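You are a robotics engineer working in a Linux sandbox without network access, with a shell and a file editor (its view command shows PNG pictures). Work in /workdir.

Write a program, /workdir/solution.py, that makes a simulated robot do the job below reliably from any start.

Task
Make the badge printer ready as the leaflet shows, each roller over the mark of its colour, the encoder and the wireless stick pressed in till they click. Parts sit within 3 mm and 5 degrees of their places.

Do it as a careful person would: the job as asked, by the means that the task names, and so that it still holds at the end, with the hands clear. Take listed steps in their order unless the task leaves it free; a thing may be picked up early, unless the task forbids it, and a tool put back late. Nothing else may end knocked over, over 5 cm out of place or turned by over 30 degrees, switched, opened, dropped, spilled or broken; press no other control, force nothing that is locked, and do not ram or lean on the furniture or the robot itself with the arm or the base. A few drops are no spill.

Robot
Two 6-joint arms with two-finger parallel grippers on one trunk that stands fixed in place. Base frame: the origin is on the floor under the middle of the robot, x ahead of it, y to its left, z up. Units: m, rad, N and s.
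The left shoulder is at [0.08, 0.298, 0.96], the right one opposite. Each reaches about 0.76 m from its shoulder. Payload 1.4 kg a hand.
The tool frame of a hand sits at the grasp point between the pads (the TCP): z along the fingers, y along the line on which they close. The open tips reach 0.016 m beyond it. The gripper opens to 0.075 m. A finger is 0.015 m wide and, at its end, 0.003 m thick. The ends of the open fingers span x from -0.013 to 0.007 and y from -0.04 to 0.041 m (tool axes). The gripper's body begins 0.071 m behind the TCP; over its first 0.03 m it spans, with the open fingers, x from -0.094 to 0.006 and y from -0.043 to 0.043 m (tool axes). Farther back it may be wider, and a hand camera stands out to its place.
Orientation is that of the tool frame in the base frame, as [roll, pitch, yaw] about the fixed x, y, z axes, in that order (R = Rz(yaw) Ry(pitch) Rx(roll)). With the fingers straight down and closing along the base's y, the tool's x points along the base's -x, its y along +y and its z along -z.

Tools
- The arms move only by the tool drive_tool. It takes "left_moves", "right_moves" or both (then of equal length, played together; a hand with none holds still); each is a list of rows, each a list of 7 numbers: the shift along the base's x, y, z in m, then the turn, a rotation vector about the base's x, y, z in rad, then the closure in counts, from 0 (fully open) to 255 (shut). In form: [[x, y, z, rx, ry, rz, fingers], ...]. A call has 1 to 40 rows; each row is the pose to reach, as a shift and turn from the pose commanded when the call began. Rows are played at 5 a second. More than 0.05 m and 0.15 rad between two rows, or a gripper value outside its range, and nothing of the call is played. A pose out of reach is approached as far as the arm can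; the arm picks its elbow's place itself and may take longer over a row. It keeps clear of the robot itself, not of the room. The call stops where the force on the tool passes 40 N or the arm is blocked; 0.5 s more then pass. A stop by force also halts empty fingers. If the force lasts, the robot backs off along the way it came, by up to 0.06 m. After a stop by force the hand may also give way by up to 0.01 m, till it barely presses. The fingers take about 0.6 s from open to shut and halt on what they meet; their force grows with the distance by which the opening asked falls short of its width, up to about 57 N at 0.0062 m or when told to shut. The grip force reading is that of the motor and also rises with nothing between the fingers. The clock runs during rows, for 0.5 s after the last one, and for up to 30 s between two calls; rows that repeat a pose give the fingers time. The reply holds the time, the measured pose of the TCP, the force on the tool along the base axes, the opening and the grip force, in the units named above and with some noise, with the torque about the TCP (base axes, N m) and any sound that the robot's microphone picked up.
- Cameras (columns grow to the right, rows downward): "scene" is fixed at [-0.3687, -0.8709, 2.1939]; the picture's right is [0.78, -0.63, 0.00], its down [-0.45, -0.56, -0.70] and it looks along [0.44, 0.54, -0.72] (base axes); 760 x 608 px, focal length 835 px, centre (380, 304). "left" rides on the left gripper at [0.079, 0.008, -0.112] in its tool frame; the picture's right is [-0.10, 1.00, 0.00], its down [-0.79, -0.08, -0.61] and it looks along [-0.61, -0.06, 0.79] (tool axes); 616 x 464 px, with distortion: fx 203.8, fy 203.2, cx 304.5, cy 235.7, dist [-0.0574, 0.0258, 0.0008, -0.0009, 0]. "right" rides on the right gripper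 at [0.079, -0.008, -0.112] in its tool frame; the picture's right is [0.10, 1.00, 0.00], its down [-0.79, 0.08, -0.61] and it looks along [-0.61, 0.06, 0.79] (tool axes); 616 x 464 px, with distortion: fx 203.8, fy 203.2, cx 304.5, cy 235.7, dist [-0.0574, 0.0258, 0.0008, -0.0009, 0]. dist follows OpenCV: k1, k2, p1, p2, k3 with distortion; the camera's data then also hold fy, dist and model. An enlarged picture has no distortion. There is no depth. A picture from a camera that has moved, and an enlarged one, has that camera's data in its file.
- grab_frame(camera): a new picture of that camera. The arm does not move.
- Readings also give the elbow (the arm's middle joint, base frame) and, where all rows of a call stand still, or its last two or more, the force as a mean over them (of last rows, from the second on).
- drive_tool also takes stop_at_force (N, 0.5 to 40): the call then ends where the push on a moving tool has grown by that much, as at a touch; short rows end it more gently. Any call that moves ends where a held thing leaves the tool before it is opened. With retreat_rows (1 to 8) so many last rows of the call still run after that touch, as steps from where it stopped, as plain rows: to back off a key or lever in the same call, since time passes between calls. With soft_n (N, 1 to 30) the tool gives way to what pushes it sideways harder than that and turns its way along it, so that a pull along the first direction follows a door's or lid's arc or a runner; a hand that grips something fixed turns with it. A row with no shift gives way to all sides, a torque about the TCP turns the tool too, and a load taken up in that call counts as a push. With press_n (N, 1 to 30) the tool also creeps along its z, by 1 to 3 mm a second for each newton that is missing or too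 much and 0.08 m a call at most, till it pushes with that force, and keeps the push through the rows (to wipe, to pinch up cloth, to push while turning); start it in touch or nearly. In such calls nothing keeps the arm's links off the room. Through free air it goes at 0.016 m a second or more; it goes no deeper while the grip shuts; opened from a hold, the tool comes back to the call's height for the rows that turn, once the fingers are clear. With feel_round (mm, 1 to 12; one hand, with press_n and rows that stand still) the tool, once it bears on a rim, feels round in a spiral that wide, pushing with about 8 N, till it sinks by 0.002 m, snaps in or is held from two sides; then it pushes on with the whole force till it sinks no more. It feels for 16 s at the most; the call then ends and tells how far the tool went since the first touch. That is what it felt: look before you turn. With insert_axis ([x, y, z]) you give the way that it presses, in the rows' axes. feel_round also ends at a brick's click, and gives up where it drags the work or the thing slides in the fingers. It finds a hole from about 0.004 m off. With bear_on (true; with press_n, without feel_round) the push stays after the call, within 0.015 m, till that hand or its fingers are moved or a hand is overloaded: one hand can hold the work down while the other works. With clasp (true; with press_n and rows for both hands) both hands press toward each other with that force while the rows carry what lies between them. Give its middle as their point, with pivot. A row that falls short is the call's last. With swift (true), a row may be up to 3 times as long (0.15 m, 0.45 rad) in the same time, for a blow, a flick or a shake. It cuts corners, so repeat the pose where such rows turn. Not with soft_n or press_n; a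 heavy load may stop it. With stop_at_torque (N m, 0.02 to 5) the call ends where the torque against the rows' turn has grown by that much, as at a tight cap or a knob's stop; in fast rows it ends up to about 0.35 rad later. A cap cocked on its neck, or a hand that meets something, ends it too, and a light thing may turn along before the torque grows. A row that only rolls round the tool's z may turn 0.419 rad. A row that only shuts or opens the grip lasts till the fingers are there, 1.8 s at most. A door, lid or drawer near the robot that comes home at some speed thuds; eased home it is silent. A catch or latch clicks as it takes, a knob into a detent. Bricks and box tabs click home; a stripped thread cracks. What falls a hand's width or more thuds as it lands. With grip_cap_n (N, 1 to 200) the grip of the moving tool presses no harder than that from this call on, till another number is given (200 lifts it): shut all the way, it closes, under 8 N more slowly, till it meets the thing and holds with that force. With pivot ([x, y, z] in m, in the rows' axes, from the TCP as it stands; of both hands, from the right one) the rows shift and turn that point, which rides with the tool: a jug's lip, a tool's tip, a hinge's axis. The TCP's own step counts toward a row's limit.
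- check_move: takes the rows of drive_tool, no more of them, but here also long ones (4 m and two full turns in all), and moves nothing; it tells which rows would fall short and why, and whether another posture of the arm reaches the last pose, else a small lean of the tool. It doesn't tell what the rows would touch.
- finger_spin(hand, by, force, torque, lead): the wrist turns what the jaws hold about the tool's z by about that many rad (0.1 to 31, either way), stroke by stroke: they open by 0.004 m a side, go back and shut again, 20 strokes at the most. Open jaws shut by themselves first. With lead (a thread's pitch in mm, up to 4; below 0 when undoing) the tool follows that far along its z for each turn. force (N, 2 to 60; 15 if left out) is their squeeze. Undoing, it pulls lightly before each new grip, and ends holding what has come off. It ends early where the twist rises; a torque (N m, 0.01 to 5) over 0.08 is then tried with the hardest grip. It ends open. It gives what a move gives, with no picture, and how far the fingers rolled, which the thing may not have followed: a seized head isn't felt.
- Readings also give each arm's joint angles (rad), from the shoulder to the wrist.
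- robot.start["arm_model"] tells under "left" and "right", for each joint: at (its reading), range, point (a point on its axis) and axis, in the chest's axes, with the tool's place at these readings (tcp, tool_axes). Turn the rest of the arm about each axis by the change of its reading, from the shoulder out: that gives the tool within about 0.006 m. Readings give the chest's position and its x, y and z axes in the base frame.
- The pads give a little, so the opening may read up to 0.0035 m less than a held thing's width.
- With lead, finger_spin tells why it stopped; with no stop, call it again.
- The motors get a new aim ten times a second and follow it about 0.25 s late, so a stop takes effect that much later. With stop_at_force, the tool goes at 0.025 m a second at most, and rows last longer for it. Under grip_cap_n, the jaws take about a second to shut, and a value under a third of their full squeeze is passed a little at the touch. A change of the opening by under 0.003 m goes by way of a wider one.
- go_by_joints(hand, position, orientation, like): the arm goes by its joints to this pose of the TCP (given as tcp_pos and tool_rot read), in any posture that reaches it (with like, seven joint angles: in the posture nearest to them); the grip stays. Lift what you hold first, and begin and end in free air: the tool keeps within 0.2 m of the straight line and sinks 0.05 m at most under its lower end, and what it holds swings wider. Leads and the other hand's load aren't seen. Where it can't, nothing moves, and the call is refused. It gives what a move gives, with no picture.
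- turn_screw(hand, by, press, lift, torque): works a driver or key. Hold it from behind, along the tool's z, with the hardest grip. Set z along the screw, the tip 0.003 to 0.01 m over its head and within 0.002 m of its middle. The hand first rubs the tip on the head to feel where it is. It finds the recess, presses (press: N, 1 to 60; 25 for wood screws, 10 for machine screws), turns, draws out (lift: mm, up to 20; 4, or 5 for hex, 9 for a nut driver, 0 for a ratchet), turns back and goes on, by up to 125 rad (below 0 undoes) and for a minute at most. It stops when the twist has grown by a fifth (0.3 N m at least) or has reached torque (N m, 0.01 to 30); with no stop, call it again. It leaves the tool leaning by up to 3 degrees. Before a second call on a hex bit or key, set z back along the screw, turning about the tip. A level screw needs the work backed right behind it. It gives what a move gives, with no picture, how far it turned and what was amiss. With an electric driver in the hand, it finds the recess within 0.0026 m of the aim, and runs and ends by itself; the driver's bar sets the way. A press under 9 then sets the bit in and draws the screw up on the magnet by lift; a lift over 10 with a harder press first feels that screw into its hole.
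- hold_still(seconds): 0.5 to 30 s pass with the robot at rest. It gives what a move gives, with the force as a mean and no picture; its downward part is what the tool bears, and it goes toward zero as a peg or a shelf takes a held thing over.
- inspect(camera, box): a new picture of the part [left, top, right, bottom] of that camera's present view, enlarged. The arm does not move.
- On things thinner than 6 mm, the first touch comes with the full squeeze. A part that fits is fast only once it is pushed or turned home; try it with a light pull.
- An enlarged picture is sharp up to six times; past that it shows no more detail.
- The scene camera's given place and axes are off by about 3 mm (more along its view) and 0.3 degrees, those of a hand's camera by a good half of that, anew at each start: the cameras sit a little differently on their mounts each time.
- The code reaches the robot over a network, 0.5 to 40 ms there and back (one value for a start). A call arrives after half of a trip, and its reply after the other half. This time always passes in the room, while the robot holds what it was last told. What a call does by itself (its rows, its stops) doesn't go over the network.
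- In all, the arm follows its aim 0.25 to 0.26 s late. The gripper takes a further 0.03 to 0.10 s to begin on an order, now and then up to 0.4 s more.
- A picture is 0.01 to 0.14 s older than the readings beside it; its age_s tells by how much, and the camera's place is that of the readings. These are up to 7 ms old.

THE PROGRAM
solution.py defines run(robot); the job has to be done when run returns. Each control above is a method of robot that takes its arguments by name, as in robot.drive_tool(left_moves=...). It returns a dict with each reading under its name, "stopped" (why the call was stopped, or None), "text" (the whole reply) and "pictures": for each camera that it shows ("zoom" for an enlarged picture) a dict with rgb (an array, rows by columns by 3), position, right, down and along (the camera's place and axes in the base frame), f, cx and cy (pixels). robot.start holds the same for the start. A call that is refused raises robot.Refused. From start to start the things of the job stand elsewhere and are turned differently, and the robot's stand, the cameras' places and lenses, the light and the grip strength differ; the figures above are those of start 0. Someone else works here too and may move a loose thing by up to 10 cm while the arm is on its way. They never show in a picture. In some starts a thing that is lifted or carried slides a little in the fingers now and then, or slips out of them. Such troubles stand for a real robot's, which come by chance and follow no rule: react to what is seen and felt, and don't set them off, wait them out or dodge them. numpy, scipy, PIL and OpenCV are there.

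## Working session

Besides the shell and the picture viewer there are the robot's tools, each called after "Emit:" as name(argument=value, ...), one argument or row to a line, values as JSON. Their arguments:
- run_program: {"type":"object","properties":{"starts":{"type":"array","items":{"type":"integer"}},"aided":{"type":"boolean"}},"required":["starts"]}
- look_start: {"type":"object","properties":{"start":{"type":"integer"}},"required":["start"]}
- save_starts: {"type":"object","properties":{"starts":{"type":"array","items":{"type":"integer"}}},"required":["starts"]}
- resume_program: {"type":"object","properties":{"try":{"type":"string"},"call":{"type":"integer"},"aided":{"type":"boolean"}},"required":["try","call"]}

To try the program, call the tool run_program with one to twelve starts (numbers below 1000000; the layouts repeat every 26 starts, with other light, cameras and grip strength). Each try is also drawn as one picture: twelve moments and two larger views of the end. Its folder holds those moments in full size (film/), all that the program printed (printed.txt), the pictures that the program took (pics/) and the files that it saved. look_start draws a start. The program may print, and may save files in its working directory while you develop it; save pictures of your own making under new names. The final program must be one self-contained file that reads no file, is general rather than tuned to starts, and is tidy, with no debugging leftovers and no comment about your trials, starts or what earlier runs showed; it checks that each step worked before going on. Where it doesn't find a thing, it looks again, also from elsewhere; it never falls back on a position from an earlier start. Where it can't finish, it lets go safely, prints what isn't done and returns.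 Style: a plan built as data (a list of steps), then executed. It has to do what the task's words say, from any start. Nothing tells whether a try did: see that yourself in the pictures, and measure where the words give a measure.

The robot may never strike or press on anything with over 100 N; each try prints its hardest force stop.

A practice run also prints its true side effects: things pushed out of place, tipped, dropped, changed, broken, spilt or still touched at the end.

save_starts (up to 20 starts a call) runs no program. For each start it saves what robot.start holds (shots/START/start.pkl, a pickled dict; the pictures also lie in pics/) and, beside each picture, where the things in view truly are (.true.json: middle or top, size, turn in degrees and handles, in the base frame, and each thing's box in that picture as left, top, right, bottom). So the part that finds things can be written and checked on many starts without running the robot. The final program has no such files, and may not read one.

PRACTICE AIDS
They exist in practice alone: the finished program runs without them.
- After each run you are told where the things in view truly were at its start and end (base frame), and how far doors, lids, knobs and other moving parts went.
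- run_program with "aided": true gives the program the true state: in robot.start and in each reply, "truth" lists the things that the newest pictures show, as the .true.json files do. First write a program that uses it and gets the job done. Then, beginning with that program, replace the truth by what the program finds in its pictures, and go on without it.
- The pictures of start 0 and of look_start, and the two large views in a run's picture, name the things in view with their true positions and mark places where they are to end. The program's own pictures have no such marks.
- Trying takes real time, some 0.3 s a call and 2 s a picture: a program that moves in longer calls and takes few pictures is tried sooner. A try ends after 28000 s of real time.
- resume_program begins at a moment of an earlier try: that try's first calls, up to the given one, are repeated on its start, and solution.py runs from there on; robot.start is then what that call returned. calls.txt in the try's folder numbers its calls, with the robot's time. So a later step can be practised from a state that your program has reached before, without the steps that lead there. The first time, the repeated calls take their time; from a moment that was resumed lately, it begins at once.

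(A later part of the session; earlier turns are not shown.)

```bash
cd /workdir/runs/046_start112; grep -a -n "PLAN\|SAY\|DONE\|RELEASE\|!!\|SHOVE\|ROUND" log.txt | cut -c1-190 | sed -n 1,34p; n=$(grep -a -n "PLAN feed" log.txt | head -1 | cut -d: -f1); sed -n "$n,+24p" log.txt | cut -c1-190
```

```text
10:ROUND [5, 6, 7, 8] prin1.00 leaf0.62 hood0.70 stac0.51 catc0.63
35:ROUND [9, 10, 11, 12] prin1.00 leaf0.62 rest0.66 stan0.74 enco0.44 cass0.63 hood0.73 hopp0.71 stac0.51 weig0.67 lid0.54 catc0.64
52:ROUND [13, 14, 15, 16] prin1.00 leaf0.62 rest0.66 stan0.74 enco0.44 cass0.63 hood0.73 hopp0.71 stac0.60 weig0.67 lid0.54 catc0.71
69:ROUND [17, 18, 19, 20] prin1.00 leaf0.62 rest0.66 stan0.74 enco0.44 cass0.63 hood0.73 hopp0.71 stac0.70 weig0.67 lid0.54 catc0.71
87:ROUND [21, 22, 23, 24] prin1.00 leaf0.62 rest0.67 stan0.74 enco0.66 cass0.63 hood0.73 hopp0.77 stac0.70 weig0.67 lid0.54 catc0.72
88:SHOVE none
89:SHOVE card stack right top from [797.2 -157.1 30.1] to [747.6 -183.1 52.5] at [0.0 36.5 20.0] tilt66 [13. 83. 31.  1. 14. 75.] c38 2s
109:SHOVED [781.7 -161.4 43.0]
110:SHOVE card stack right top from [781.7 -161.4 43.0] to [739.2 -197.9 65.4] at [0.0 36.5 20.0] tilt44 [ 12.  82.  20.  35.  10. 109.] c53 2s
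129:SHOVED [739.5 -194.5 68.1]
130:PLAN feed roller left cost0.3 w22 gap 39 tilt10d q[-11  21 117  32   5  16] -> tilt10d q[-10  53  47  69  -1 -13] to [531.9 211.3 811.9]  c68 0.2s
145:   !! ['stopped in row 12 (left hand): the held thing left the tool; the commanded pose is now the measured one']
146:SAY feed roller: it slipped out of the fingers
165:ROUND [38, 39, 40, 41] prin1.00 leaf0.62 rest0.45 stan0.45 enco0.45 cass0.45 hood0.81 hopp0.61 stac0.65 weig0.45 lid0.45 catc0.69
200:ROUND [42, 43, 44, 45] prin1.00 leaf0.62 rest0.66 stan0.74 enco0.46 cass0.63 hood0.81 hopp0.71 stac0.65 weig0.71 lid0.57 catc0.69
217:ROUND [46, 47, 48, 49] prin1.00 leaf0.62 rest0.66 stan0.74 enco0.46 cass0.63 hood0.81 hopp0.71 stac0.68 weig0.71 lid0.57 catc0.70
236:ROUND [50, 51, 52, 53] prin1.00 leaf0.62 rest0.66 stan0.74 enco0.46 cass0.63 hood0.81 hopp0.71 stac0.68 weig0.71 lid0.57 catc0.70
254:ROUND [54, 55, 56, 57] prin1.00 leaf0.62 rest0.69 stan0.74 enco0.60 cass0.63 hood0.83 hopp0.74 stac0.72 weig0.71 lid0.57 catc0.72
288:ROUND [58, 59, 60, 61] prin1.00 leaf0.62 rest0.69 stan0.76 enco0.65 cass0.63 hood0.83 hopp0.74 stac0.72 weig0.71 lid0.81 catc0.72
314:ROUND [62, 63, 64, 65] prin1.00 leaf0.62 rest0.71 stan0.76 roll0.37 enco0.70 cass0.66 hood0.83 hopp0.74 stac0.72 weig0.81 lid0.81 catc0.72
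330:ROUND [66, 67, 68, 69] prin1.00 leaf0.62 rest0.71 stan0.76 roll0.37 enco0.70 cass0.66 hood0.87 hopp0.74 stac0.72 weig0.81 lid0.81 catc0.72
366:ROUND [70, 71, 72, 73] prin1.00 leaf0.62 rest0.71 stan0.76 roll0.37 enco0.70 cass0.66 hood0.87 hopp0.74 stac0.72 weig0.81 lid0.81 catc0.72
368:PLAN feed roller left cost0.3 w22 gap 39 tilt15d q[-25  10 117  39  -1   3] -> tilt15d q[-10  49  56  60  -2 -12] to [533.4 208.8 813.3]  c137 1.8s
375:SAY feed roller: it is not where it was
393:ROUND [76, 77, 78, 79] prin1.00 leaf0.62 rest0.45 stan0.45 enco0.45 cass0.45 hood0.86 hopp0.62 stac0.68 weig0.45 lid0.45 catc0.70
428:ROUND [80, 81, 82, 83] prin1.00 leaf0.62 rest0.67 stan0.66 enco0.45 cass0.64 hood0.86 hopp0.70 stac0.68 weig0.64 lid0.58 catc0.70
445:ROUND [84, 85, 86, 87] prin1.00 leaf0.62 rest0.67 stan0.66 enco0.45 cass0.64 hood0.86 hopp0.70 stac0.68 weig0.64 lid0.58 catc0.76
464:ROUND [88, 89, 90, 91] prin1.00 leaf0.62 rest0.67 stan0.66 enco0.45 cass0.64 hood0.86 hopp0.70 stac0.68 weig0.64 lid0.58 catc0.76
482:ROUND [92, 93, 94, 95] prin1.00 leaf0.62 rest0.70 stan0.68 enco0.65 cass0.64 hood0.86 hopp0.74 stac0.73 weig0.64 lid0.58 catc0.76
514:ROUND [96, 97, 98, 99] prin1.00 leaf0.62 rest0.70 stan0.68 enco0.65 cass0.64 hood0.86 hopp0.76 stac0.73 weig0.65 lid0.76 catc0.76
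540:ROUND [100, 101, 102, 103] prin1.00 leaf0.62 rest0.72 stan0.76 roll0.37 enco0.69 cass0.69 hood0.86 hopp0.76 stac0.73 weig0.78 lid0.76 catc0.76
556:ROUND [104, 105, 106, 107] prin1.00 leaf0.62 rest0.72 stan0.76 roll0.37 enco0.69 cass0.69 hood0.87 hopp0.76 stac0.73 weig0.78 lid0.76 catc0.76
593:ROUND [108, 109, 110, 111] prin1.00 leaf0.62 rest0.72 stan0.76 roll0.37 enco0.69 cass0.69 hood0.87 hopp0.76 stac0.73 weig0.78 lid0.76 catc0.76
595:PLAN feed roller left cost0.3 w22 gap 39 tilt11d q[-27  13 113  44  -2   1] -> tilt10d q[-11  54  46  70  -1 -13] to [533.0 208.0 814.1]  c195 2.0s
PLAN feed roller left cost0.3 w22 gap 39 tilt10d q[-11  21 117  32   5  16] -> tilt10d q[-10  53  47  69  -1 -13] to [531.9 211.3 811.9]  c68 0.2s
  r p28 dq[-58.0 -54.6 40.9 45.0 -6.6 -105.5] miss[-0.0 -0.1 0.3 0.1 0.1 -0.1] mm[-1.7 1.1 -1.1] gap0.0 t186 c69 
  l p28 dq[-60.7 12.3 12.8 -22.6 4.5 15.7] miss[0.2 0.2 -0.0 0.1 0.1 0.2] mm[-0.4 1.2 -0.8] gap40.0 t190 c70 
    pic35 roller rest q0.55 n166 d[-0.0 0.0 -3.5 -0.2 0.2 -0.2] sd[2.8 1.9 1.4 0.3 0.3 0.4]
    pic35 roller rest q0.55 n166 d[-0.0 0.0 -3.6 -0.3 0.2 -0.2] sd[4.6 4.1 3.8 0.7 0.7 0.7]
    pic35 feed roller q0.39 n17 d[-0.1 0.4 -0.1 0.0 0.0 0.0] sd[1.0 1.0 0.4 0.2 0.2 1.0]
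    pic36 roller rest q0.66 n96 d[-0.1 0.1 0.0 0.0 0.0 0.0] sd[0.2 0.2 0.3 0.2 0.2 0.1]
  l p8 dq[-0.1 5.9 3.0 -8.8 0.0 -0.0] miss[-0.0 0.0 0.1 -0.1 -0.1 -0.1] mm[-0.7 0.3 -0.5] gap40.0 t195 c73 
    pic37 roller rest q0.52 n179 d[-1.4 0.5 -0.3 -0.0 0.2 0.2] sd[0.9 0.9 0.7 0.2 0.2 0.2]
    pic37 roller rest q0.53 n180 d[-1.5 0.5 -0.3 -0.0 0.2 0.2] sd[3.7 3.6 3.6 0.6 0.6 0.6]
    pic37 feed roller q0.42 n21 d[0.1 0.1 -0.1 0.0 0.0 0.0] sd[0.4 0.3 0.4 0.2 0.2 0.3]
  l p8 dq[0.1 3.8 1.3 -5.0 0.0 0.0] miss[-0.1 -0.2 0.2 0.2 -0.1 -0.1] mm[-2.1 0.2 0.1] gap40.0 t198 c75 
  l p5 dq[0.0 0.0 0.0 -0.5 0.0 0.2] miss[-0.1 0.0 -0.0 0.3 0.0 0.1] mm[-1.4 -0.3 -0.1] gap40.0 t199 c76 
  l p5 dq[0.0 0.0 0.0 -0.3 -0.2 -0.2] miss[0.1 -0.0 0.0 0.1 -0.0 -0.1] mm[-0.7 0.7 0.1] gap40.0 t201 c77 
  fingers 0.0 -> 20.2
   !! ['stopped in row 12 (left hand): the held thing left the tool; the commanded pose is now the measured one']
SAY feed roller: it slipped out of the fingers
  l p8 dq[0.1 -6.4 -4.8 11.2 0.0 0.1] miss[0.1 -0.2 0.1 -0.0 0.0 0.0] mm[-0.2 0.3 0.4] gap0.0 t210 c80 
  l p8 dq[0.0 -3.5 -4.8 8.3 0.0 0.0] miss[-0.2 -0.2 0.2 -0.2 -0.0 -0.0] mm[-0.4 -0.8 0.2] gap0.0 t212 c81 
  l p28 dq[28.9 12.6 -48.2 11.8 7.4 -2.9] miss[-0.2 0.3 0.0 0.2 -0.2 -0.3] mm[-0.0 -1.2 -2.7] gap0.0 t219 c84 
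  r p28 dq[72.6 21.3 -47.4 5.2 12.7 22.7] miss[0.1 0.1 -0.3 0.5 -0.1 0.2] mm[-1.3 0.5 -0.1] gap0.0 t224 c85 
    pic38 printer q0.64 n395 d[0.7 0.9 0.3 0.1 -0.0 -0.0] sd[2.2 2.3 1.7 0.3 0.3 0.3]
    pic39 printer q0.60 n7 d[-0.0 -0.0 -0.0 -0.0 0.0 0.0] sd[0.3 0.3 0.3 0.1 0.1 0.1]
    pic41 printer q0.65 n305 d[-0.9 0.3 0.5 -0.1 0.1 0.1] sd[2.8 2.4 2.1 0.3 0.3 0.3]
    pic38 hood q0.80 n30 d[-0.1 0.4 -0.3 -0.0 0.0 0.0] sd[0.6 0.5 0.7 0.2 0.2 0.2]
```

```bash
cd /workdir/dev; wc -l src/*; cat src/g_find.py
```

```text
   268 src/a_geom.py
   119 src/b_arm.py
   216 src/c_vision.py
   210 src/d_things.py
   345 src/e_motion.py
   264 src/f_plan.py
   150 src/f_shove.py
   272 src/g_find.py
   437 src/h_job.py
  2281 total


# ---------------------------------------------------------------- finding things

CELL = 1.5 * MM
# Circles just inside, on and just outside the encoder's ring, for some places that its middle may have.
RINGS = np.array([[(x, y, 20) + radius * spin(2, np.arange(24) * np.pi / 12)[:, :3, 0] for radius in (3.4, 5.4, 7.4)]
                  for x, y in product(np.linspace(-3, 3, 13), repeat=2)]) * MM


def rectangles(view, height, half, paints, covered, near=None, count=3):
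    """The likeliest poses of a level rectangle of some paints at some height, outside some shapes and perhaps near a place."""
    colours = cv2.GaussianBlur(view.soft, (0, 0), 0.9)
    tints = tint(colours) - view.grey
    like = np.max([likeness(tints, PAINT_NAMES.index(paint), 0.55) for paint in paints], 0).astype(np.float32)
    for shape, pose in covered:
        pixels, depth = view.project(carry(pose, shape.corners))
        if np.sum(depth > 0.03) > 2:
            cv2.fillConvexPoly(like, cv2.convexHull(pixels[depth > 0.03].astype(np.int32)), 0)
    like[[0, -1]] = like[:, [0, -1]] = 0
    layers = np.dstack([np.log(colours + 6), like])
    eye, along = view.pose[:3, 3], view.rays(view.size[None] / 2)[0]
    middle, cells = (eye + along * (eye[2] - height) / max(-along[2], 0.6), 440) if near is None else (near, 190)
    lens = np.array([[view.f, 0, view.centre[0]], [0, view.f, view.centre[1]], [0, 0, 1]])
    grid = np.array([[CELL, 0, -CELL * cells / 2], [0, CELL, -CELL * cells / 2], [0, 0, 0], [0, 0, 1]])
    sides = np.round(np.array(half) / CELL).astype(int)
    slack, found = 3 + 2 * (sides.max() > 22), []
    for yaw in np.linspace(0, np.pi / 2, 9 + sides.max() // 5, endpoint=False):
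        plane = flat(*middle[:2], height, yaw) @ grid
        top = cv2.warpPerspective(layers, lens @ (inv(view.pose) @ plane)[:3], (cells, cells),
                                  flags=cv2.INTER_LINEAR | cv2.WARP_INVERSE_MAP, borderMode=cv2.BORDER_REPLICATE)
        across, down = (cv2.transform(cv2.Sobel(top, -1, *order) ** 2, np.array([[1.0, 1, 1, 0]])) for order in ((1, 0), (0, 1)))
        upright = cv2.dilate(across / (across + 8 * down + 0.12), np.ones((1, slack)))
        level = cv2.dilate(down / (down + 8 * across + 0.12), np.ones((slack, 1)))
        for quarter, (a, b) in enumerate((sides, sides[::-1])):
            walls, floors = cv2.blur(upright, (1, 2 * b - 1)) + 0.1, cv2.blur(level, (2 * a - 1, 1)) + 0.1
            score = np.roll(walls, a, 1) * np.roll(walls, -a, 1) * np.roll(floors, b, 0) * np.roll(floors, -b, 0)
            score = np.sqrt(score) * cv2.blur(top[..., 3], (2 * a - 1, 2 * b - 1)) ** 2
            for _ in range(count):
                _, best, _, (u, v) = cv2.minMaxLoc(score)
                cv2.circle(score, (u, v), int(min(a, b)), 0, -1)
                found.append((best, flat(*(plane @ (u, v, 1))[:3], yaw + quarter * np.pi / 2)))
    chosen = []
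    for score, pose in sorted(found, key=lambda option: -option[0]):
        steps = [offset(other, pose) for _, other in chosen]
        if score > 0.08 and all(norm(step[:2]) > min(half) or abs(np.sin(step[5])) > 0.5 for step in steps):
            chosen.append((score, pose))
            if len(chosen) == count:
                break
    return chosen


def guesses(view, shape, faces, floor, covered, near):
    """Poses at which a shape may rest at some height in a view, each with its promise from 0 to 1."""
    lopsided = any(norm(centre[:2]) > MM for centre, *_ in faces)
    for centre, half, paints, stance in faces:
        bottom = carry(stance, shape.corners)[:, 2].min()
        for score, pose in rectangles(view, floor - bottom + centre[2], half, paints, covered, near):
            for flip in (np.eye(4), HALF_TURN)[:1 + lopsided]:
                yield min(score / 0.55, 1) ** 0.4, pose @ flip @ frame(-centre) @ stance


def ring_sign(view, pose, others):
    """How much a view speaks for or against the ring being on top of the encoder at a pose; nil where that is hidden."""
    points = carry(pose, RINGS)
    rays = points[len(points) // 2, 1] - view.pose[:3, 3]
    bare = cast(others, view.pose[:3, 3], unit(rays))[0] > norm(rays, axis=1)
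    if unit(rays).mean(0) @ pose[:3, 2] > -0.3 or np.mean(bare & view.holds(view.project(rays + view.pose[:3, 3])[0], 3)) < 0.75:
        return 0
    inner, ring, outer = view.sample(view.project(points)[0]).sum(-1).swapaxes(0, 1)
    return 3 if np.median(1 - ring / (np.minimum(inner, outer) + 1), 1).max() > 0.08 else -1


def limits(across, along, height, tilt, yaw):
    return np.array([across * MM, along * MM, height * MM, tilt * DEG, tilt * DEG, yaw * DEG])


def level_doubt(mm, degrees, pose=np.eye(4)):
    """The doubt about something that stands on the table, in the axes of its pose."""
    axes = adjoint(frame(rotation=pose[:3, :3]))
    return axes.T @ np.diag(limits(mm, mm, 0.3, 0.1, degrees) ** 2) @ axes


def clash(thing, pose, other):
    """Whether a thing at some pose would be where another is."""
    relative = inv(other.pose) @ pose
    return any(first.bulk.gap(carry(step, second.core)).min() < -0.004
               for first, second, step in ((other, thing, relative), (thing, other, inv(relative))))


DOUBTFUL, FAIR, SURE = 0.33, 0.45, 0.55
SURPRISE, VAGUE = spread(3.5, 0.6), 12 * MM
# What a part may rest on near where it fell: the height, the doubt that this adds, and the odds.
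FLOORS = [(TABLE, 0, 1.0), (TABLE + 0.01, spread(8, 12), 0.8), (TABLE + (DECK + 5) * MM, spread(8, 12), 0.8)]
# The things that are easiest to tell come first, and are then kept out of the search for the others.
SEARCH_ORDER = ["roller rest", "ribbon cassette", "hood", "stick stand", "card weight", "encoder", "feed roller",
                "cleaning roller", "wireless stick", "hopper lid", "hopper", "card stack", "catcher"]
# Rounds of looking: for the left and the right hand x, y, z, then the angles of hand_rotation in degrees.
# The first two cover the table, the third shows what lies behind the printer.
LOOKOUTS = [
    [(0.49, 0.42, 1.05, 0, 35), (0.49, -0.14, 1.05, 0, 35)],
    [(0.36, 0.42, 1.02, 0, 14), (0.36, -0.14, 1.02, 0, 14)],
    [(0.6, 0.32, 0.99, 0, 28, 90), (0.59, -0.18, 0.99, 0, 30, -90)],
    [(0.52, 0.22, 1.0, -10, 26), (0.48, -0.36, 1.0, -10, 26)],
    [(0.47, 0.56, 1.0, 15, 26), (0.47, -0.02, 1.0, 15, 26)],
    [(0.36, 0.26, 0.98, 0, 14), (0.34, -0.34, 0.98, 0, 14)],
    [(0.33, 0.56, 0.98, 15, 14), (0.33, 0.0, 0.98, 15, 14)],
]
WHOLE, HALVES = [108, 10, 508, 310], ([50, 30, 350, 255], [266, 30, 566, 255])


class Bench:
    """The arms, the things on the table, and all that has to do with seeing them."""

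    def __init__(self, robot):
        self.belief = Belief()
        self.arms = [Arm(robot, name, self.belief) for name in SIDES]
        self.printer, self.leaflet = make_printer(), make_leaflet()
        self.parts = {part.name: part for part in make_parts(self.printer)}
        self.holders = make_holders(self.parts)
        self.stock = [self.printer, self.leaflet, *self.holders, *self.parts.values()]
        self.fitted, self.ground = self.printer.load, np.zeros((0, 2))

    def things(self, but=None):
        return [thing for thing in self.stock if thing.pose is not None and thing is not but]

    def scene(self, *but):
        return [(thing.shape, thing.pose) for thing in self.things() if thing not in but]

    def scene_for(self, part):
        """The other things as they will stand when it is a part's turn."""
        poses = {thing: thing.pose for thing in self.things()}
        for earlier in takewhile(lambda other: other is not part, self.parts.values()):
            poses[earlier] = poses[earlier.base] @ earlier.place
        return [(thing.shape, pose) for thing, pose in poses.items() if thing is not part]

    def blocks(self, but=None):
        return [(thing.shape if thing is self.leaflet else thing.block, thing.pose) for thing in self.things(but)]

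    def holder_of(self, part):
        return next((holder for holder in self.holders if part in holder.load), None)

    def loose(self):
        """The things that stand on the table by themselves, in the order of the search."""
        return sorted((thing for thing in self.stock[2:] if thing not in self.fitted and not self.holder_of(thing)),
                      key=lambda thing: SEARCH_ORDER.index(thing.name))

    def put(self, thing, pose, doubt, carrier=None):
        thing.pose = pose
        self.belief.renew(thing, doubt)
        if carrier:
            self.belief.tie(thing, carrier)

    def forget(self, thing):
        for each in (thing, *thing.load):
            each.pose, each.merit = None, 0.0

    def observe(self, arm, view, thing, widely=True):
        """Takes in what a picture from an arm's present pose tells about a thing; gives the merit of that."""
        view.pose = arm.tool @ arm.mount
        shape, others = thing.loaded()[0], self.scene(thing, *thing.load) + arm.body()
        doubt = self.belief.doubt(arm, thing.pose, thing)
        vague = np.diag(doubt)[:3].max() > VAGUE ** 2
        fit = (align_widely if vague else align)([view], shape, thing.pose, doubt, others)
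        if vague and fit.merit < FAIR:
            return 0.0
        if widely and 0 < fit.quality < 0.55:
            to_thing = adjoint(inv(thing.pose) @ arm.tool)
            wider = align([view], shape, thing.pose, doubt + to_thing @ SURPRISE @ to_thing.T, others)
            if wider.quality > max(fit.quality + 0.1, 0.35) and wider.count > 6:
                self.belief.fade(arm, 1.0, np.pad(SURPRISE, (0, 6)))
                fit = wider
        if fit.quality < 0.3 or fit.count < 6:
            return 0.0
        self.belief.learn(arm, thing, fit)
        return fit.merit

    def in_sight(self, arm, thing):
        """Whether the other things and the hand leave half of a thing open to an arm's camera."""
        eye = (arm.tool @ arm.mount)[:3, 3]
        rays = carry(thing.pose, thing.core) - eye
        return np.mean(cast(self.scene(thing, *thing.load) + arm.body(), eye, unit(rays))[0] > norm(rays, axis=1)) > 0.5

    def sightings(self, arm, view, thing):
        """The places in a view where a thing may be, each as merit, guess, its doubt, fit, and the things in the way."""
        view.pose = arm.tool @ arm.mount
        shape, faces = thing.loaded()
        sure = [(other.shape, other.pose) for other in self.things(thing)
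                if (self.holder_of(other) or other).merit >= SURE and other not in thing.load]
        areas = [(*FLOORS[0], sure, None)] + [(*floor, [], thing.fell_at) for floor in FLOORS if thing.fell_at is not None]
        for floor, looseness, odds, covered, near in areas:
            for promise, guess in guesses(view, shape, faces, floor, covered + arm.body()[:1], near):
                ray, rough = unit(carry(inv(guess), view.pose[:3, 3])), np.zeros((6, 6))
                rough[:3, :3] = (np.eye(3) - np.outer(ray, ray)) / (4 * MM) ** 2
                rough[3:, 3:] = np.outer(guess[2, :3], guess[2, :3]) / (4 * DEG) ** 2
                unseen = level_doubt(40, 30, guess) + looseness
                fit = align([view], shape, guess, inv(inv(self.belief.doubt(arm, guess) + unseen) + rough), sure + arm.body())
                rivals = [other for other in [self.printer] + (self.loose() if floor == TABLE else [])
                          if other is not thing and other.pose is not None and clash(thing, fit.pose, other)]
                yield odds * promise * fit.merit, guess, unseen, fit, rivals

    def search(self, views, thing, least):
        """Takes the best sighting of a thing, if that is better than the last and than any other at its place."""
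        options = [(*sighting, arm, view) for arm, view in views for sighting in self.sightings(arm, view, thing)]
        for merit, guess, unseen, fit, rivals, arm, view in sorted(options, key=lambda option: -option[0]):
            if merit > max([least, thing.merit] + [other.merit + (other is self.printer) for other in rivals]):
                for other in rivals:
                    self.forget(other)
                self.put(thing, guess, unseen)
                self.belief.learn(arm, thing, fit)
                for part, place in thing.load.items():
                    self.put(part, thing.pose @ place, level_doubt(1, 1), thing)
                thing.merit = max([merit] + [self.observe(*other, thing) for other in views if other[1] is not view])
                return

    def search_leaflet(self, views):
        """Tries the leaflet at places behind the printer."""
        for arm, view in views:
            view.pose = arm.tool @ arm.mount
        others = self.scene(self.leaflet) + [piece for arm in self.arms for piece in arm.body()]
        fit = max((align([view for _, view in views], self.leaflet.shape, self.printer.pose @ flat(x, y, 0, yaw * DEG),
                         level_doubt(20, 4) + spread(1, 0.3), others)
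                   for x, y, yaw in product((0.19, 0.24, 0.29), (-0.1, -0.05, 0, 0.05, 0.1), (-7, 7))),
                  key=lambda fit: fit.quality * fit.count)
        merit = fit.quality * fit.count / (fit.count + 15)
        if merit > self.leaflet.merit:
            self.put(self.leaflet, fit.pose, level_doubt(1, 0.1), self.printer)
            self.leaflet.merit = merit

    def study(self, views):
        """Looks in pictures from the arms' present poses for what is known, and then for all that is not sure."""
        for thing in [self.printer] + self.loose():
            if thing.pose is not None:
                thing.merit = max(thing.merit, *[self.observe(arm, view, thing) for arm, view in views])
        if self.printer.merit < SURE:
            self.search(views, self.printer, FAIR)
        if self.printer.pose is None:
            return
        self.printer.merit = 1.0
        if self.leaflet.merit < FAIR:
            self.search_leaflet(views)
        for least in (SURE, DOUBTFUL):
            for thing in self.loose():
                if thing.merit < SURE:
                    self.search(views, thing, least)

    def look_round(self, lookouts):
        goals = {arm: frame(row[:3], hand_rotation(*np.radians(row[3:]))) for arm, row in zip(self.arms, lookouts)}
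        for arm in sorted(self.arms, key=lambda arm: arm.side * (arm.tool[1, 3] - goals[arm][1, 3])):
            if arm.grey is None:
                arm.go_to(goals[arm])
                arm.grey = arm.picture(WHOLE).grey
                arm.find_fingers()
                arm.set_fingers(0)
            else:
                arm.opening = 0
                arm.travel(goals[arm], self.blocks())
        self.study([(arm, arm.picture(half)) for arm in self.arms for half in HALVES])

    def survey(self):
        """Looks from one place after another until all that is needed has been found."""
        for thing in self.loose():
            thing.merit = min(thing.merit, FAIR)
        for count, lookouts in enumerate(LOOKOUTS + LOOKOUTS[:2]):
            self.look_round(lookouts)
            needed = [self.printer] + [thing for thing in self.loose() if thing.load or thing not in self.holders]
            if count and all(thing.merit >= FAIR for thing in needed):
                break
        missing = [thing.name for thing in needed if thing.pose is None]
        if missing:
            raise Stuck("not found: " + ", ".join(missing))
        self.ground = np.concatenate([self.ground] + [carry(thing.pose, thing.block.corners)[:, :2] for thing in self.things()])
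```

```bash
cd /workdir/dev; cat src/h_job.py
```

```text
# ---------------------------------------------------------------- doing the job

def grip_doubt(along, across, pitch, other):
    """The doubt about a part between the pads, in the tool's axes."""
    return np.diag(np.r_[np.array([along, across, along]) * MM, np.array([other, pitch, other]) * DEG] ** 2)


JUST_GRIPPED, FIRM, SLID = grip_doubt(1.5, 0.8, 2, 1.2), grip_doubt(0.3, 0.2, 0.5, 0.3), grip_doubt(4, 0.8, 7, 1.2)
ASKEW = grip_doubt(7, 1.5, 12, 5)
HOVER, NUDGE, ENTRIES, TURNS = 0.006, 5.0, 12, 20
SPOTS = np.array(list(product(np.linspace(-4, 4, 21) * MM, repeat=2)))
IN_PLACE = limits(3.5, 3.5, np.inf, np.inf, 3.5)


def caught(misses, catch):
    """The chance that guides catch a part that seems to miss them by some shifts."""
    return 1 / (1 + np.sum((misses / catch) ** 4, -1))


def overlap(part, tool):
    """How far a tool has to rise for its fingertips to be well above a part."""
    return carry(part.pose, part.shape.corners)[:, 2].max() + 0.008 - carry(tool, fingers(0).corners)[:, 2].min()


def edge_on(hold):
    """Whether the pads meet a part's top and bottom, so that only the bare table is a plain enough ground to see it against."""
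    return abs(hold[1, 2]) > 0.9


def half_turns(seat, pose):
    return HALF_TURN if np.trace((inv(seat) @ pose)[:2, :2]) < 0 else np.eye(4)


def off_seat(part, seat, pose):
    """Whether a pose is beside a part's seat or raised off it. A fit that sinks into the seat has mistaken an edge."""
    rises = (carry(pose, part.block.corners) - carry(seat, part.block.corners))[:, 2]
    raised = rises.max() > max(0.004, part.drops[0] / 2) and rises.min() > -0.002
    return raised or np.any(np.abs(offset(seat, pose)) > IN_PLACE)


class Job(Bench):
    """Takes the parts to their seats, and makes up for what goes wrong on the way."""

    # -- looking

    def fit_held(self, arm, view, hold, doubt, method):
        to_part, view.pose = adjoint(inv(hold) @ frame(PAD)), arm.tool @ arm.mount
        return method([view], arm.held.shape, arm.tool @ hold, to_part @ doubt @ to_part.T, self.scene(arm.held) + arm.body())

    def find_hold(self, arm, holds):
        """Finds out how a part has come to lie in the fingers, where that may be far from each of some ways."""
        view = arm.picture_of(np.concatenate([carry(arm.tool @ hold, arm.held.block.corners) for hold in holds]), 30)
        fit = max((self.fit_held(arm, view, hold, ASKEW, align_widely) for hold in holds), key=lambda fit: fit.merit)
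        if fit.merit > 0.27:
            arm.hold = inv(arm.tool) @ fit.pose
            arm.correct(0)

    def observe_held(self, arm, view):
        """Measures how a part lies in the fingers; it counts as slid only if that fits clearly better."""
        fits = [self.fit_held(arm, view, arm.hold, doubt, align) for doubt in (arm.hold_doubt, SLID, ASKEW)]
        fit = fits[np.argmax([fit.quality - odds for fit, odds in zip(fits, (0, 0.08, 0.16))])]
        if fit.quality > 0.27:
            arm.hold, arm.hold_doubt = inv(arm.tool) @ fit.pose, FIRM
            arm.correct(0)
        return fit.quality > 0.27

    def look_at_held(self, arm):
        """Makes sure that a part is still in the hand; where it is too thin to be felt, by sight."""
        seen = self.observe_held(arm, arm.picture_of(carry(arm.held.pose, arm.held.block.corners), 25))
        if arm.gap < 0.5 * arm.grip or (not seen and arm.grip < 4 * MM):
            raise Lost("it slipped out of the fingers")

    def look_at(self, arm, part):
        """Measures where a part is, at first together with its holder; gives the merit of that."""
        thing = self.holder_of(part) or part
        size = np.sqrt(np.diag(self.belief.doubt(arm, thing.pose, thing))[:3].max())
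        view = arm.picture_of(np.r_[carry(part.pose, part.block.corners), carry(thing.pose, thing.block.corners)], 14 + 3000 * size)
        merit = self.observe(arm, view, thing)
        if merit and thing is not part:
            self.observe(arm, view, part, widely=False)
        if merit and part.handled and part.ring_signs is not None:
            self.look_at_ring(arm, view, part)
        return merit

    def look_at_ring(self, arm, view, part):
        """Tells by its ring whether a part has rolled over, which its outline hardly shows."""
        poses = part.pose @ frame(part.shape.middle) @ spin(0, np.arange(4) * np.pi / 2) @ frame(-part.shape.middle)
        view.pose = arm.tool @ arm.mount
        signs = [ring_sign(view, pose, self.scene(part) + arm.body()) for pose in poses]
        part.ring_signs = 0.7 * np.minimum(part.ring_signs, 0) + signs
        rolls = np.argmax(part.ring_signs + (0.3, 0.1, 0, 0.1))
        if rolls:
            pose = shifted(poses[rolls], UP * (part.bottom(part.pose) - part.bottom(poses[rolls])))
            self.put(part, pose, level_doubt(3, 3, pose))
            self.observe(arm, view, part)
            part.fall()
            part.ring_signs = np.roll(part.ring_signs, -rolls)
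            raise Trouble("it has rolled over")

    def look_for(self, arm, part, least):
        """Makes sure that a part is where it was, unless that is hidden; seen with too little merit, it is sought close by."""
        merit, thing, before = self.look_at(arm, part), self.holder_of(part) or part, part.pose
        if merit < least and self.in_sight(arm, thing):
            view = arm.picture(WHOLE)
            wider = self.observe(arm, view, thing)
            thing.merit = wider + 0.1
            if thing.fell_at is not None or thing.pose[2, 3] < TABLE + 0.02:
                self.search([(arm, view)], thing, FAIR)
            change = offset(before, part.pose @ half_turns(before, part.pose))
            if norm(change[:3]) > 0.015 or norm(change[3:]) > 0.15:
                raise Trouble("it has been moved")
            if not merit and wider < DOUBTFUL:
                raise Lost("it is not where it was")
            part.pose = before @ nudge(change)

    def look_after(self, arm, part, poses):
        """Finds a part near one of some poses on the table."""
        view = arm.picture_of(carry_each(poses, part.block.corners).reshape(-1, 3), 40)
        others = self.scene(part) + arm.body()
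        fit = max((align_widely([view], part.shape, pose, self.belief.doubt(arm, pose) + level_doubt(13, 12, pose), others)
                   for pose in poses), key=lambda fit: fit.merit)
        level = fit.pose @ inv(part.stance())
        pose = flat(*level[:2, 3], TABLE, heading(level)) @ part.stance()
        self.put(part, pose, level_doubt(5, 5, pose))
        if self.observe(arm, view, part) < DOUBTFUL:
            raise Lost("it is not where it was left")

    def look_at_seat(self, arm, part):
        around = part.block.corners + np.sign(part.block.corners - part.block.middle) * (0.03, 0.03, 0)
        view = arm.picture_of(np.r_[carry(part.seat(), around), carry(part.pose, part.block.corners)], 6)
        if arm.held and not edge_on(arm.hold):
            self.observe_held(arm, view)
        self.observe(arm, view, self.printer)
        if part.base is not self.printer:
            self.observe(arm, view, part.base, widely=False)
        return view

    def is_seated(self, arm, part):
        """Looks at a part that has been let go at its seat; where it is hidden or seems amiss, also from higher up."""
        flip, amiss = half_turns(part.seat(), part.pose), 0
        for rise in (0.04, 0.025, 0.025):
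            arm.glide(shifted(arm.tool, UP * rise))
            self.put(part, part.seat() @ flip, level_doubt(0.4, 0.4), part.base)
            view = self.look_at_seat(arm, part)
            doubt, others = self.belief.doubt(arm, part.pose, part), self.scene(part) + arm.body()
            near, far = (align([view], part.shape, part.pose, doubt + more, others) for more in (0, spread(5, 6)))
            if off_seat(part, part.seat() @ flip, far.pose) and far.merit > max(1.3 * near.merit, 0.3) and not part.click:
                amiss += 1
                if amiss == 2:
                    self.put(part, far.pose, spread(1, 1), part.base)
                    return False
            elif max(near.merit, far.merit) > 0.25:
                self.observe(arm, view, part, widely=False)
                return True
        return True

    # -- handling

    def hover(self, arm, part, tool, opening):
        """Goes to well above a pose of the tool in a part's axes, with the other arm out of the way."""
        for other in self.arms:
            if other is not arm:
                other.fold(self.blocks())
        arm.opening = opening
        arm.travel(shifted(part.pose @ tool, UP * (overlap(part, part.pose @ tool) + 0.035)), self.blocks())

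    def approach(self, arm, part, tool):
        """Comes down, by sight, to a pose of the tool in a part's axes."""
        clear, pads, fine = overlap(part, part.pose @ tool), frame(PAD), np.diag(1 / limits(2, 1.2, 1.5, 2, 2))
        self.look_for(arm, part, SURE)
        arm.glide(shifted(part.pose @ tool, UP * clear))
        self.look_for(arm, part, DOUBTFUL)
        arm.settle(shifted(part.pose @ tool, UP * clear) @ pads, pads, fine / 2)
        part.handled = True
        arm.glide(part.pose @ tool)
        arm.settle(part.pose @ tool @ pads, pads, fine)

    def shove(self, part, shove, arm, tool):
        self.hover(arm, part, frame(shove.start) @ tool, 0)
        self.observe(arm, arm.picture(WHOLE), self.printer)
        self.approach(arm, part, frame(shove.start) @ tool)
        start, way = part.pose, part.pose[:3, :3] @ shove.way
        load = 0.0 if shove.depth else DRAG
        part.shoves += 1
        with suppress(Trouble):
            if load:
                arm.drag(start @ tool, -0.5 * load * UP)
            arm.drag(shifted(start @ tool, way), FRICTION * (part.weight + load) * unit(way) - load * UP)
            arm.glide(shifted(arm.tool, start[:3, :3] @ shove.start))
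        arm.travel(shifted(arm.tool, UP * 0.06), self.blocks(part))
        self.look_after(arm, part, start @ shove.poses[::3])
        part.skids += not shove.depth and (part.pose - start)[:3, 3] @ way < 0.4 * way @ way

    def pick(self, part, move):
        arm = move.arm
        self.hover(arm, part, move.met, move.gap)
        self.approach(arm, part, move.met)
        arm.set_fingers(0)
        if not move.held_width - 0.005 < arm.gap < move.met_width + 0.003:
            part.misses += 1
            raise Lost("the fingers missed it")
        arm.held, arm.grip = part, arm.gap
        arm.hold = arm.first_hold = inv(move.held)
        arm.hold_doubt = JUST_GRIPPED
        for holder in self.holders:
            holder.load.pop(part, None)
        arm.glide(shifted(arm.tool, UP * LIFT))
        if move.met_width > move.held_width:
            self.find_hold(arm, [inv(move.held), inv(move.met)])

    def line_up(self, arm, part, gate):
        """Brings a part, by sight, to where a turn of the shoulder alone takes it down through a pose."""
        across = 0.4 * part.catch
        sizes = np.r_[across, across, 3 * MM, 1.7 * DEG, 1.7 * DEG, np.clip(across / norm(part.shape.high[:2]), 0.4 * DEG, 2 * DEG)]
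        for left in range(4, -1, -1):
            self.look_at_seat(arm, part)
            dip = arm.motions(arm.hold)[:, 1]
            shear = np.eye(6) - np.outer(dip / dip[2] * (1, 1, 0, 1, 1, 1), np.eye(6)[2])
            goal, measure = gate() @ nudge(dip / dip[2] * HOVER), shear / sizes[:, None]
            if not left or norm(measure @ offset(part.pose, goal)) < 1.3:
                return dip
            arm.settle(goal, arm.hold, measure, 3)

    def lower(self, arm, part, goal, beyond):
        """Lowers a part in short steps until it is down or goes no further; tells the height that is left."""
        urge, height = np.zeros(6), part.pose[2, 3] - goal[2, 3]
        while height > 0.0015:
            way, step = goal[:2, 3] - part.pose[:2, 3], min(height + beyond, 0.009)
            short = arm.follow(arm.line(arm.tool, shifted(arm.tool, np.r_[way, -step])), 0.004, urge=urge)
            before, height = height, part.pose[2, 3] - goal[2, 3]
            if before - height < 0.0012:
                break
            urge += 0.5 * short
        return height

    def press(self, arm, force):
        arm.follow(arm.line(arm.tool, shifted(arm.tool, -UP * 0.002)), 0.008, -UP * force)

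    def push_home(self, arm, part, goal, beyond):
        """Takes a part down to a pose, with a push where it catches or has to click; tells whether it got there."""
        if part.click:
            for force in (part.click, 1.4 * part.click):
                self.press(arm, force)
                if "snap" in arm.heard or part.pose[2, 3] - goal[2, 3] > part.guide - 0.002:
                    break
            return "snap" in arm.heard
        height = self.lower(arm, part, goal, beyond)
        while height > 0.0025:
            self.press(arm, NUDGE)
            before, height = height, self.lower(arm, part, goal, beyond)
            if before - height < 0.002:
                break
        self.look_at_seat(arm, part)
        return part.pose[2, 3] - goal[2, 3] < min(0.003, part.guide / 2)

    def insert(self, arm, part, station):
        """Tries to enter a part into its guides, each time where they are then likeliest to be."""
        attitude = frame(rotation=(inv(part.seat()) @ station.pose)[:3, :3])
        drop = station.drop * (not part.click)
        top = part.guide + abs(attitude[2, 0]) * part.shape.high[0]
        level, spot, odds = top, np.zeros(2), np.exp(-norm(SPOTS, axis=1) / 0.0007)

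        def goal(height):
            return part.seat() @ frame((*spot, height)) @ attitude

        arm.heard = ""
        arm.travel(goal(level + 0.025) @ inv(arm.hold), self.blocks(part))
        self.look_at_seat(arm, part)
        for _ in range(ENTRIES):
            arm.glide(goal(level + HOVER) @ inv(arm.hold))
            dip = self.line_up(arm, part, lambda: goal(level))
            depth = part.pose[2, 3] - goal(level - 0.004)[2, 3]
            arm.follow(np.array([arm.joints, arm.joints - np.eye(6)[1] * depth / dip[2]]), 0.004)
            tried = carry(inv(part.seat()), part.pose[:3, 3])[:2]
            if self.push_home(arm, part, goal(drop), 0.002 * (drop == 0)):
                return
            height = part.pose[2, 3] - part.seat()[2, 3]
            level = top if height > part.guide - 0.008 else height
            odds *= 1 - 0.6 * caught(SPOTS - tried, part.catch)
            spot = SPOTS[np.argmax(caught(SPOTS[:, None] - SPOTS, part.catch) @ odds)]
            arm.glide(shifted(arm.tool, UP * (level + HOVER + 0.004 - height)))
        part.bad_holds.append(arm.hold)
        raise Trouble("it does not go in")

    def release(self, arm, station):
        arm.held = None
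        arm.set_fingers(station.gaps[0])
        if station.under[0]:
            arm.glide(arm.tool @ frame((0, 0, -0.022)))

    def seat(self, arm, part, station):
        self.insert(arm, part, station)
        self.release(arm, station)
        if not self.is_seated(arm, part):
            raise Trouble("it does not sit right")
        self.fitted[part] = part.place

    def set_down(self, arm, part, station):
        def resting(height):
            pose = station.tools[0] @ arm.hold
            return shifted(pose, UP * (TABLE + height - part.bottom(pose)))

        arm.travel(resting(0.025) @ inv(arm.hold), self.blocks(part))
        self.observe(arm, arm.picture(WHOLE), self.printer)
        self.look_at_held(arm)
        arm.glide(resting(0.008) @ inv(arm.hold))
        self.lower(arm, part, resting(0), 0.003)
        self.release(arm, station)
        self.put(part, station.pose, level_doubt(4, 4, station.pose))
        arm.glide(shifted(arm.tool, UP * max(overlap(part, arm.tool) + 0.005, 0.04)))
        if not self.look_at(arm, part):
            raise Lost("it did not stay where it was put")

    def deliver(self, arm, wanted, to_seat):
        """Leaves a part at its seat, if asked to and the way it is held allows that, or else near a wanted pose."""
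        part = arm.held
        self.look_at_held(arm)
        station = plan_release(arm, self.things(), self.ground, wanted, to_seat)
        if station is None:
            raise Stuck("there is no place to put it")
        if to_seat and station.drop is None:
            part.bad_holds.append(arm.hold)
        (self.set_down if station.drop is None else self.seat)(arm, part, station)

    def put_aside(self, arm):
        self.deliver(arm, roomy_spot(arm, self.things(), self.ground), False)

    def expose(self, part):
        """Shoves a part that could not be taken when its turn comes, until that is easy; tells whether that is over."""
        later, bound = self.scene_for(part), min(EASY + 0.5 + part.shoves / 2, HARD) if part.shoves else HARD
        for lean, demands in zip(DRAG_LEANS, ((bound, SAFE_BEND), (HARD, 0))):
            if any(can_take(part, part.pose, Grasps.of(part, arms), self.arms, later, *demands) for arms in ((), self.arms)):
                return True
            choice = plan_shove(part, self.arms, self.things(), self.ground, later, lean)
            if choice:
                self.shove(part, *choice)
                return False
        return True

    def advance(self, part):
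        """Does the next thing that brings a part nearer to its seat; tells whether it is there."""
        if self.expose(part):
            move = plan_move(part, self.arms, self.things(), self.ground)
            if move is None:
                part.refusals += 1
                raise (Lost if part.refusals < 3 else Stuck)("no grasp reaches it")
            self.pick(part, move)
            self.deliver(move.arm, move.target.pose, move.target.drop is not None)
        return part in self.fitted

    def persist(self, part, action):
        """Repeats an action on a part until it is done, and puts things right in between."""
        for _ in range(TURNS):
            holding = [arm for arm in self.arms if arm.held]
            try:
                if holding:
                    self.put_aside(holding[0])
                elif part.pose is None:
                    self.survey()
                elif action(part):
                    return
            except Trouble as trouble:
                print(f"{part.name}: {trouble}")
                for arm in self.arms:
                    if isinstance(trouble, Lost) or not arm.held:
                        with suppress(Trouble):
                            self.back_off(arm, part)
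                if isinstance(trouble, Lost):
                    self.lose(part)
        raise Stuck("too many attempts have failed")

    def back_off(self, arm, part):
        """Frees an arm's fingers and, where they are down at a part, takes them straight up and clear of it."""
        arm.held = None
        if arm.opening == 0 and arm.gap > 1 * MM:
            arm.set_fingers(min(arm.gap + 0.01, FULL_GAP))
        if part.pose is not None and part.block.gap(carry(inv(part.pose) @ arm.tool, [PAD]))[0] < 0.015:
            arm.glide(shifted(arm.tool, UP * (max(overlap(part, arm.tool), 0) + 0.025)))

    def lose(self, part):
        """Gives up the place of a part; at first its holder's too, which may have been moved."""
        holder = self.holder_of(part)
        if holder and part.misses > 1:
            del holder.load[part]
        if part.handled and not self.holder_of(part):
            part.fall()
        self.forget(self.holder_of(part) or part)

    # -- the steps of the plan

    def gather(self):
        for part in self.parts.values():
            self.persist(part, self.expose)

    def fit(self, name):
        self.persist(self.parts[name], self.advance)

    def withdraw(self):
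        """Lets go of what is still held, on the table, and takes both hands away."""
        for arm in self.arms:
            with suppress(Exception):
                if arm.held:
                    self.put_aside(arm)
            with suppress(Trouble):
                arm.fold(self.blocks())


PLAN = [
    ("find the printer and its parts", Job.survey),
    ("bring within reach what the finished printer would shut off", Job.gather),
    ("lay the red feed roller over the red mark", Job.fit, "feed roller"),
    ("lay the blue cleaning roller over the blue mark", Job.fit, "cleaning roller"),
    ("press the encoder in till it clicks", Job.fit, "encoder"),
    ("put the ribbon cassette in", Job.fit, "ribbon cassette"),
    ("put the hood on", Job.fit, "hood"),
    ("stand the hopper in its place", Job.fit, "hopper"),
    ("put the blank cards into the hopper", Job.fit, "card stack"),
    ("lay the weight on the cards", Job.fit, "card weight"),
    ("put the lid on the hopper", Job.fit, "hopper lid"),
    ("stand the catcher in its place", Job.fit, "catcher"),
    ("press the wireless stick in till it clicks", Job.fit, "wireless stick"),
]


def run(robot):
    job = Job(robot)
    for done, (_, action, *arguments) in enumerate(PLAN):
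        try:
            action(job, *arguments)
        except Exception as reason:
            print(f"Stopped: {reason}. Not done: " + "; ".join(words for words, *_ in PLAN[done:]))
            break
    else:
        print("The printer is ready.")
    job.withdraw()
```

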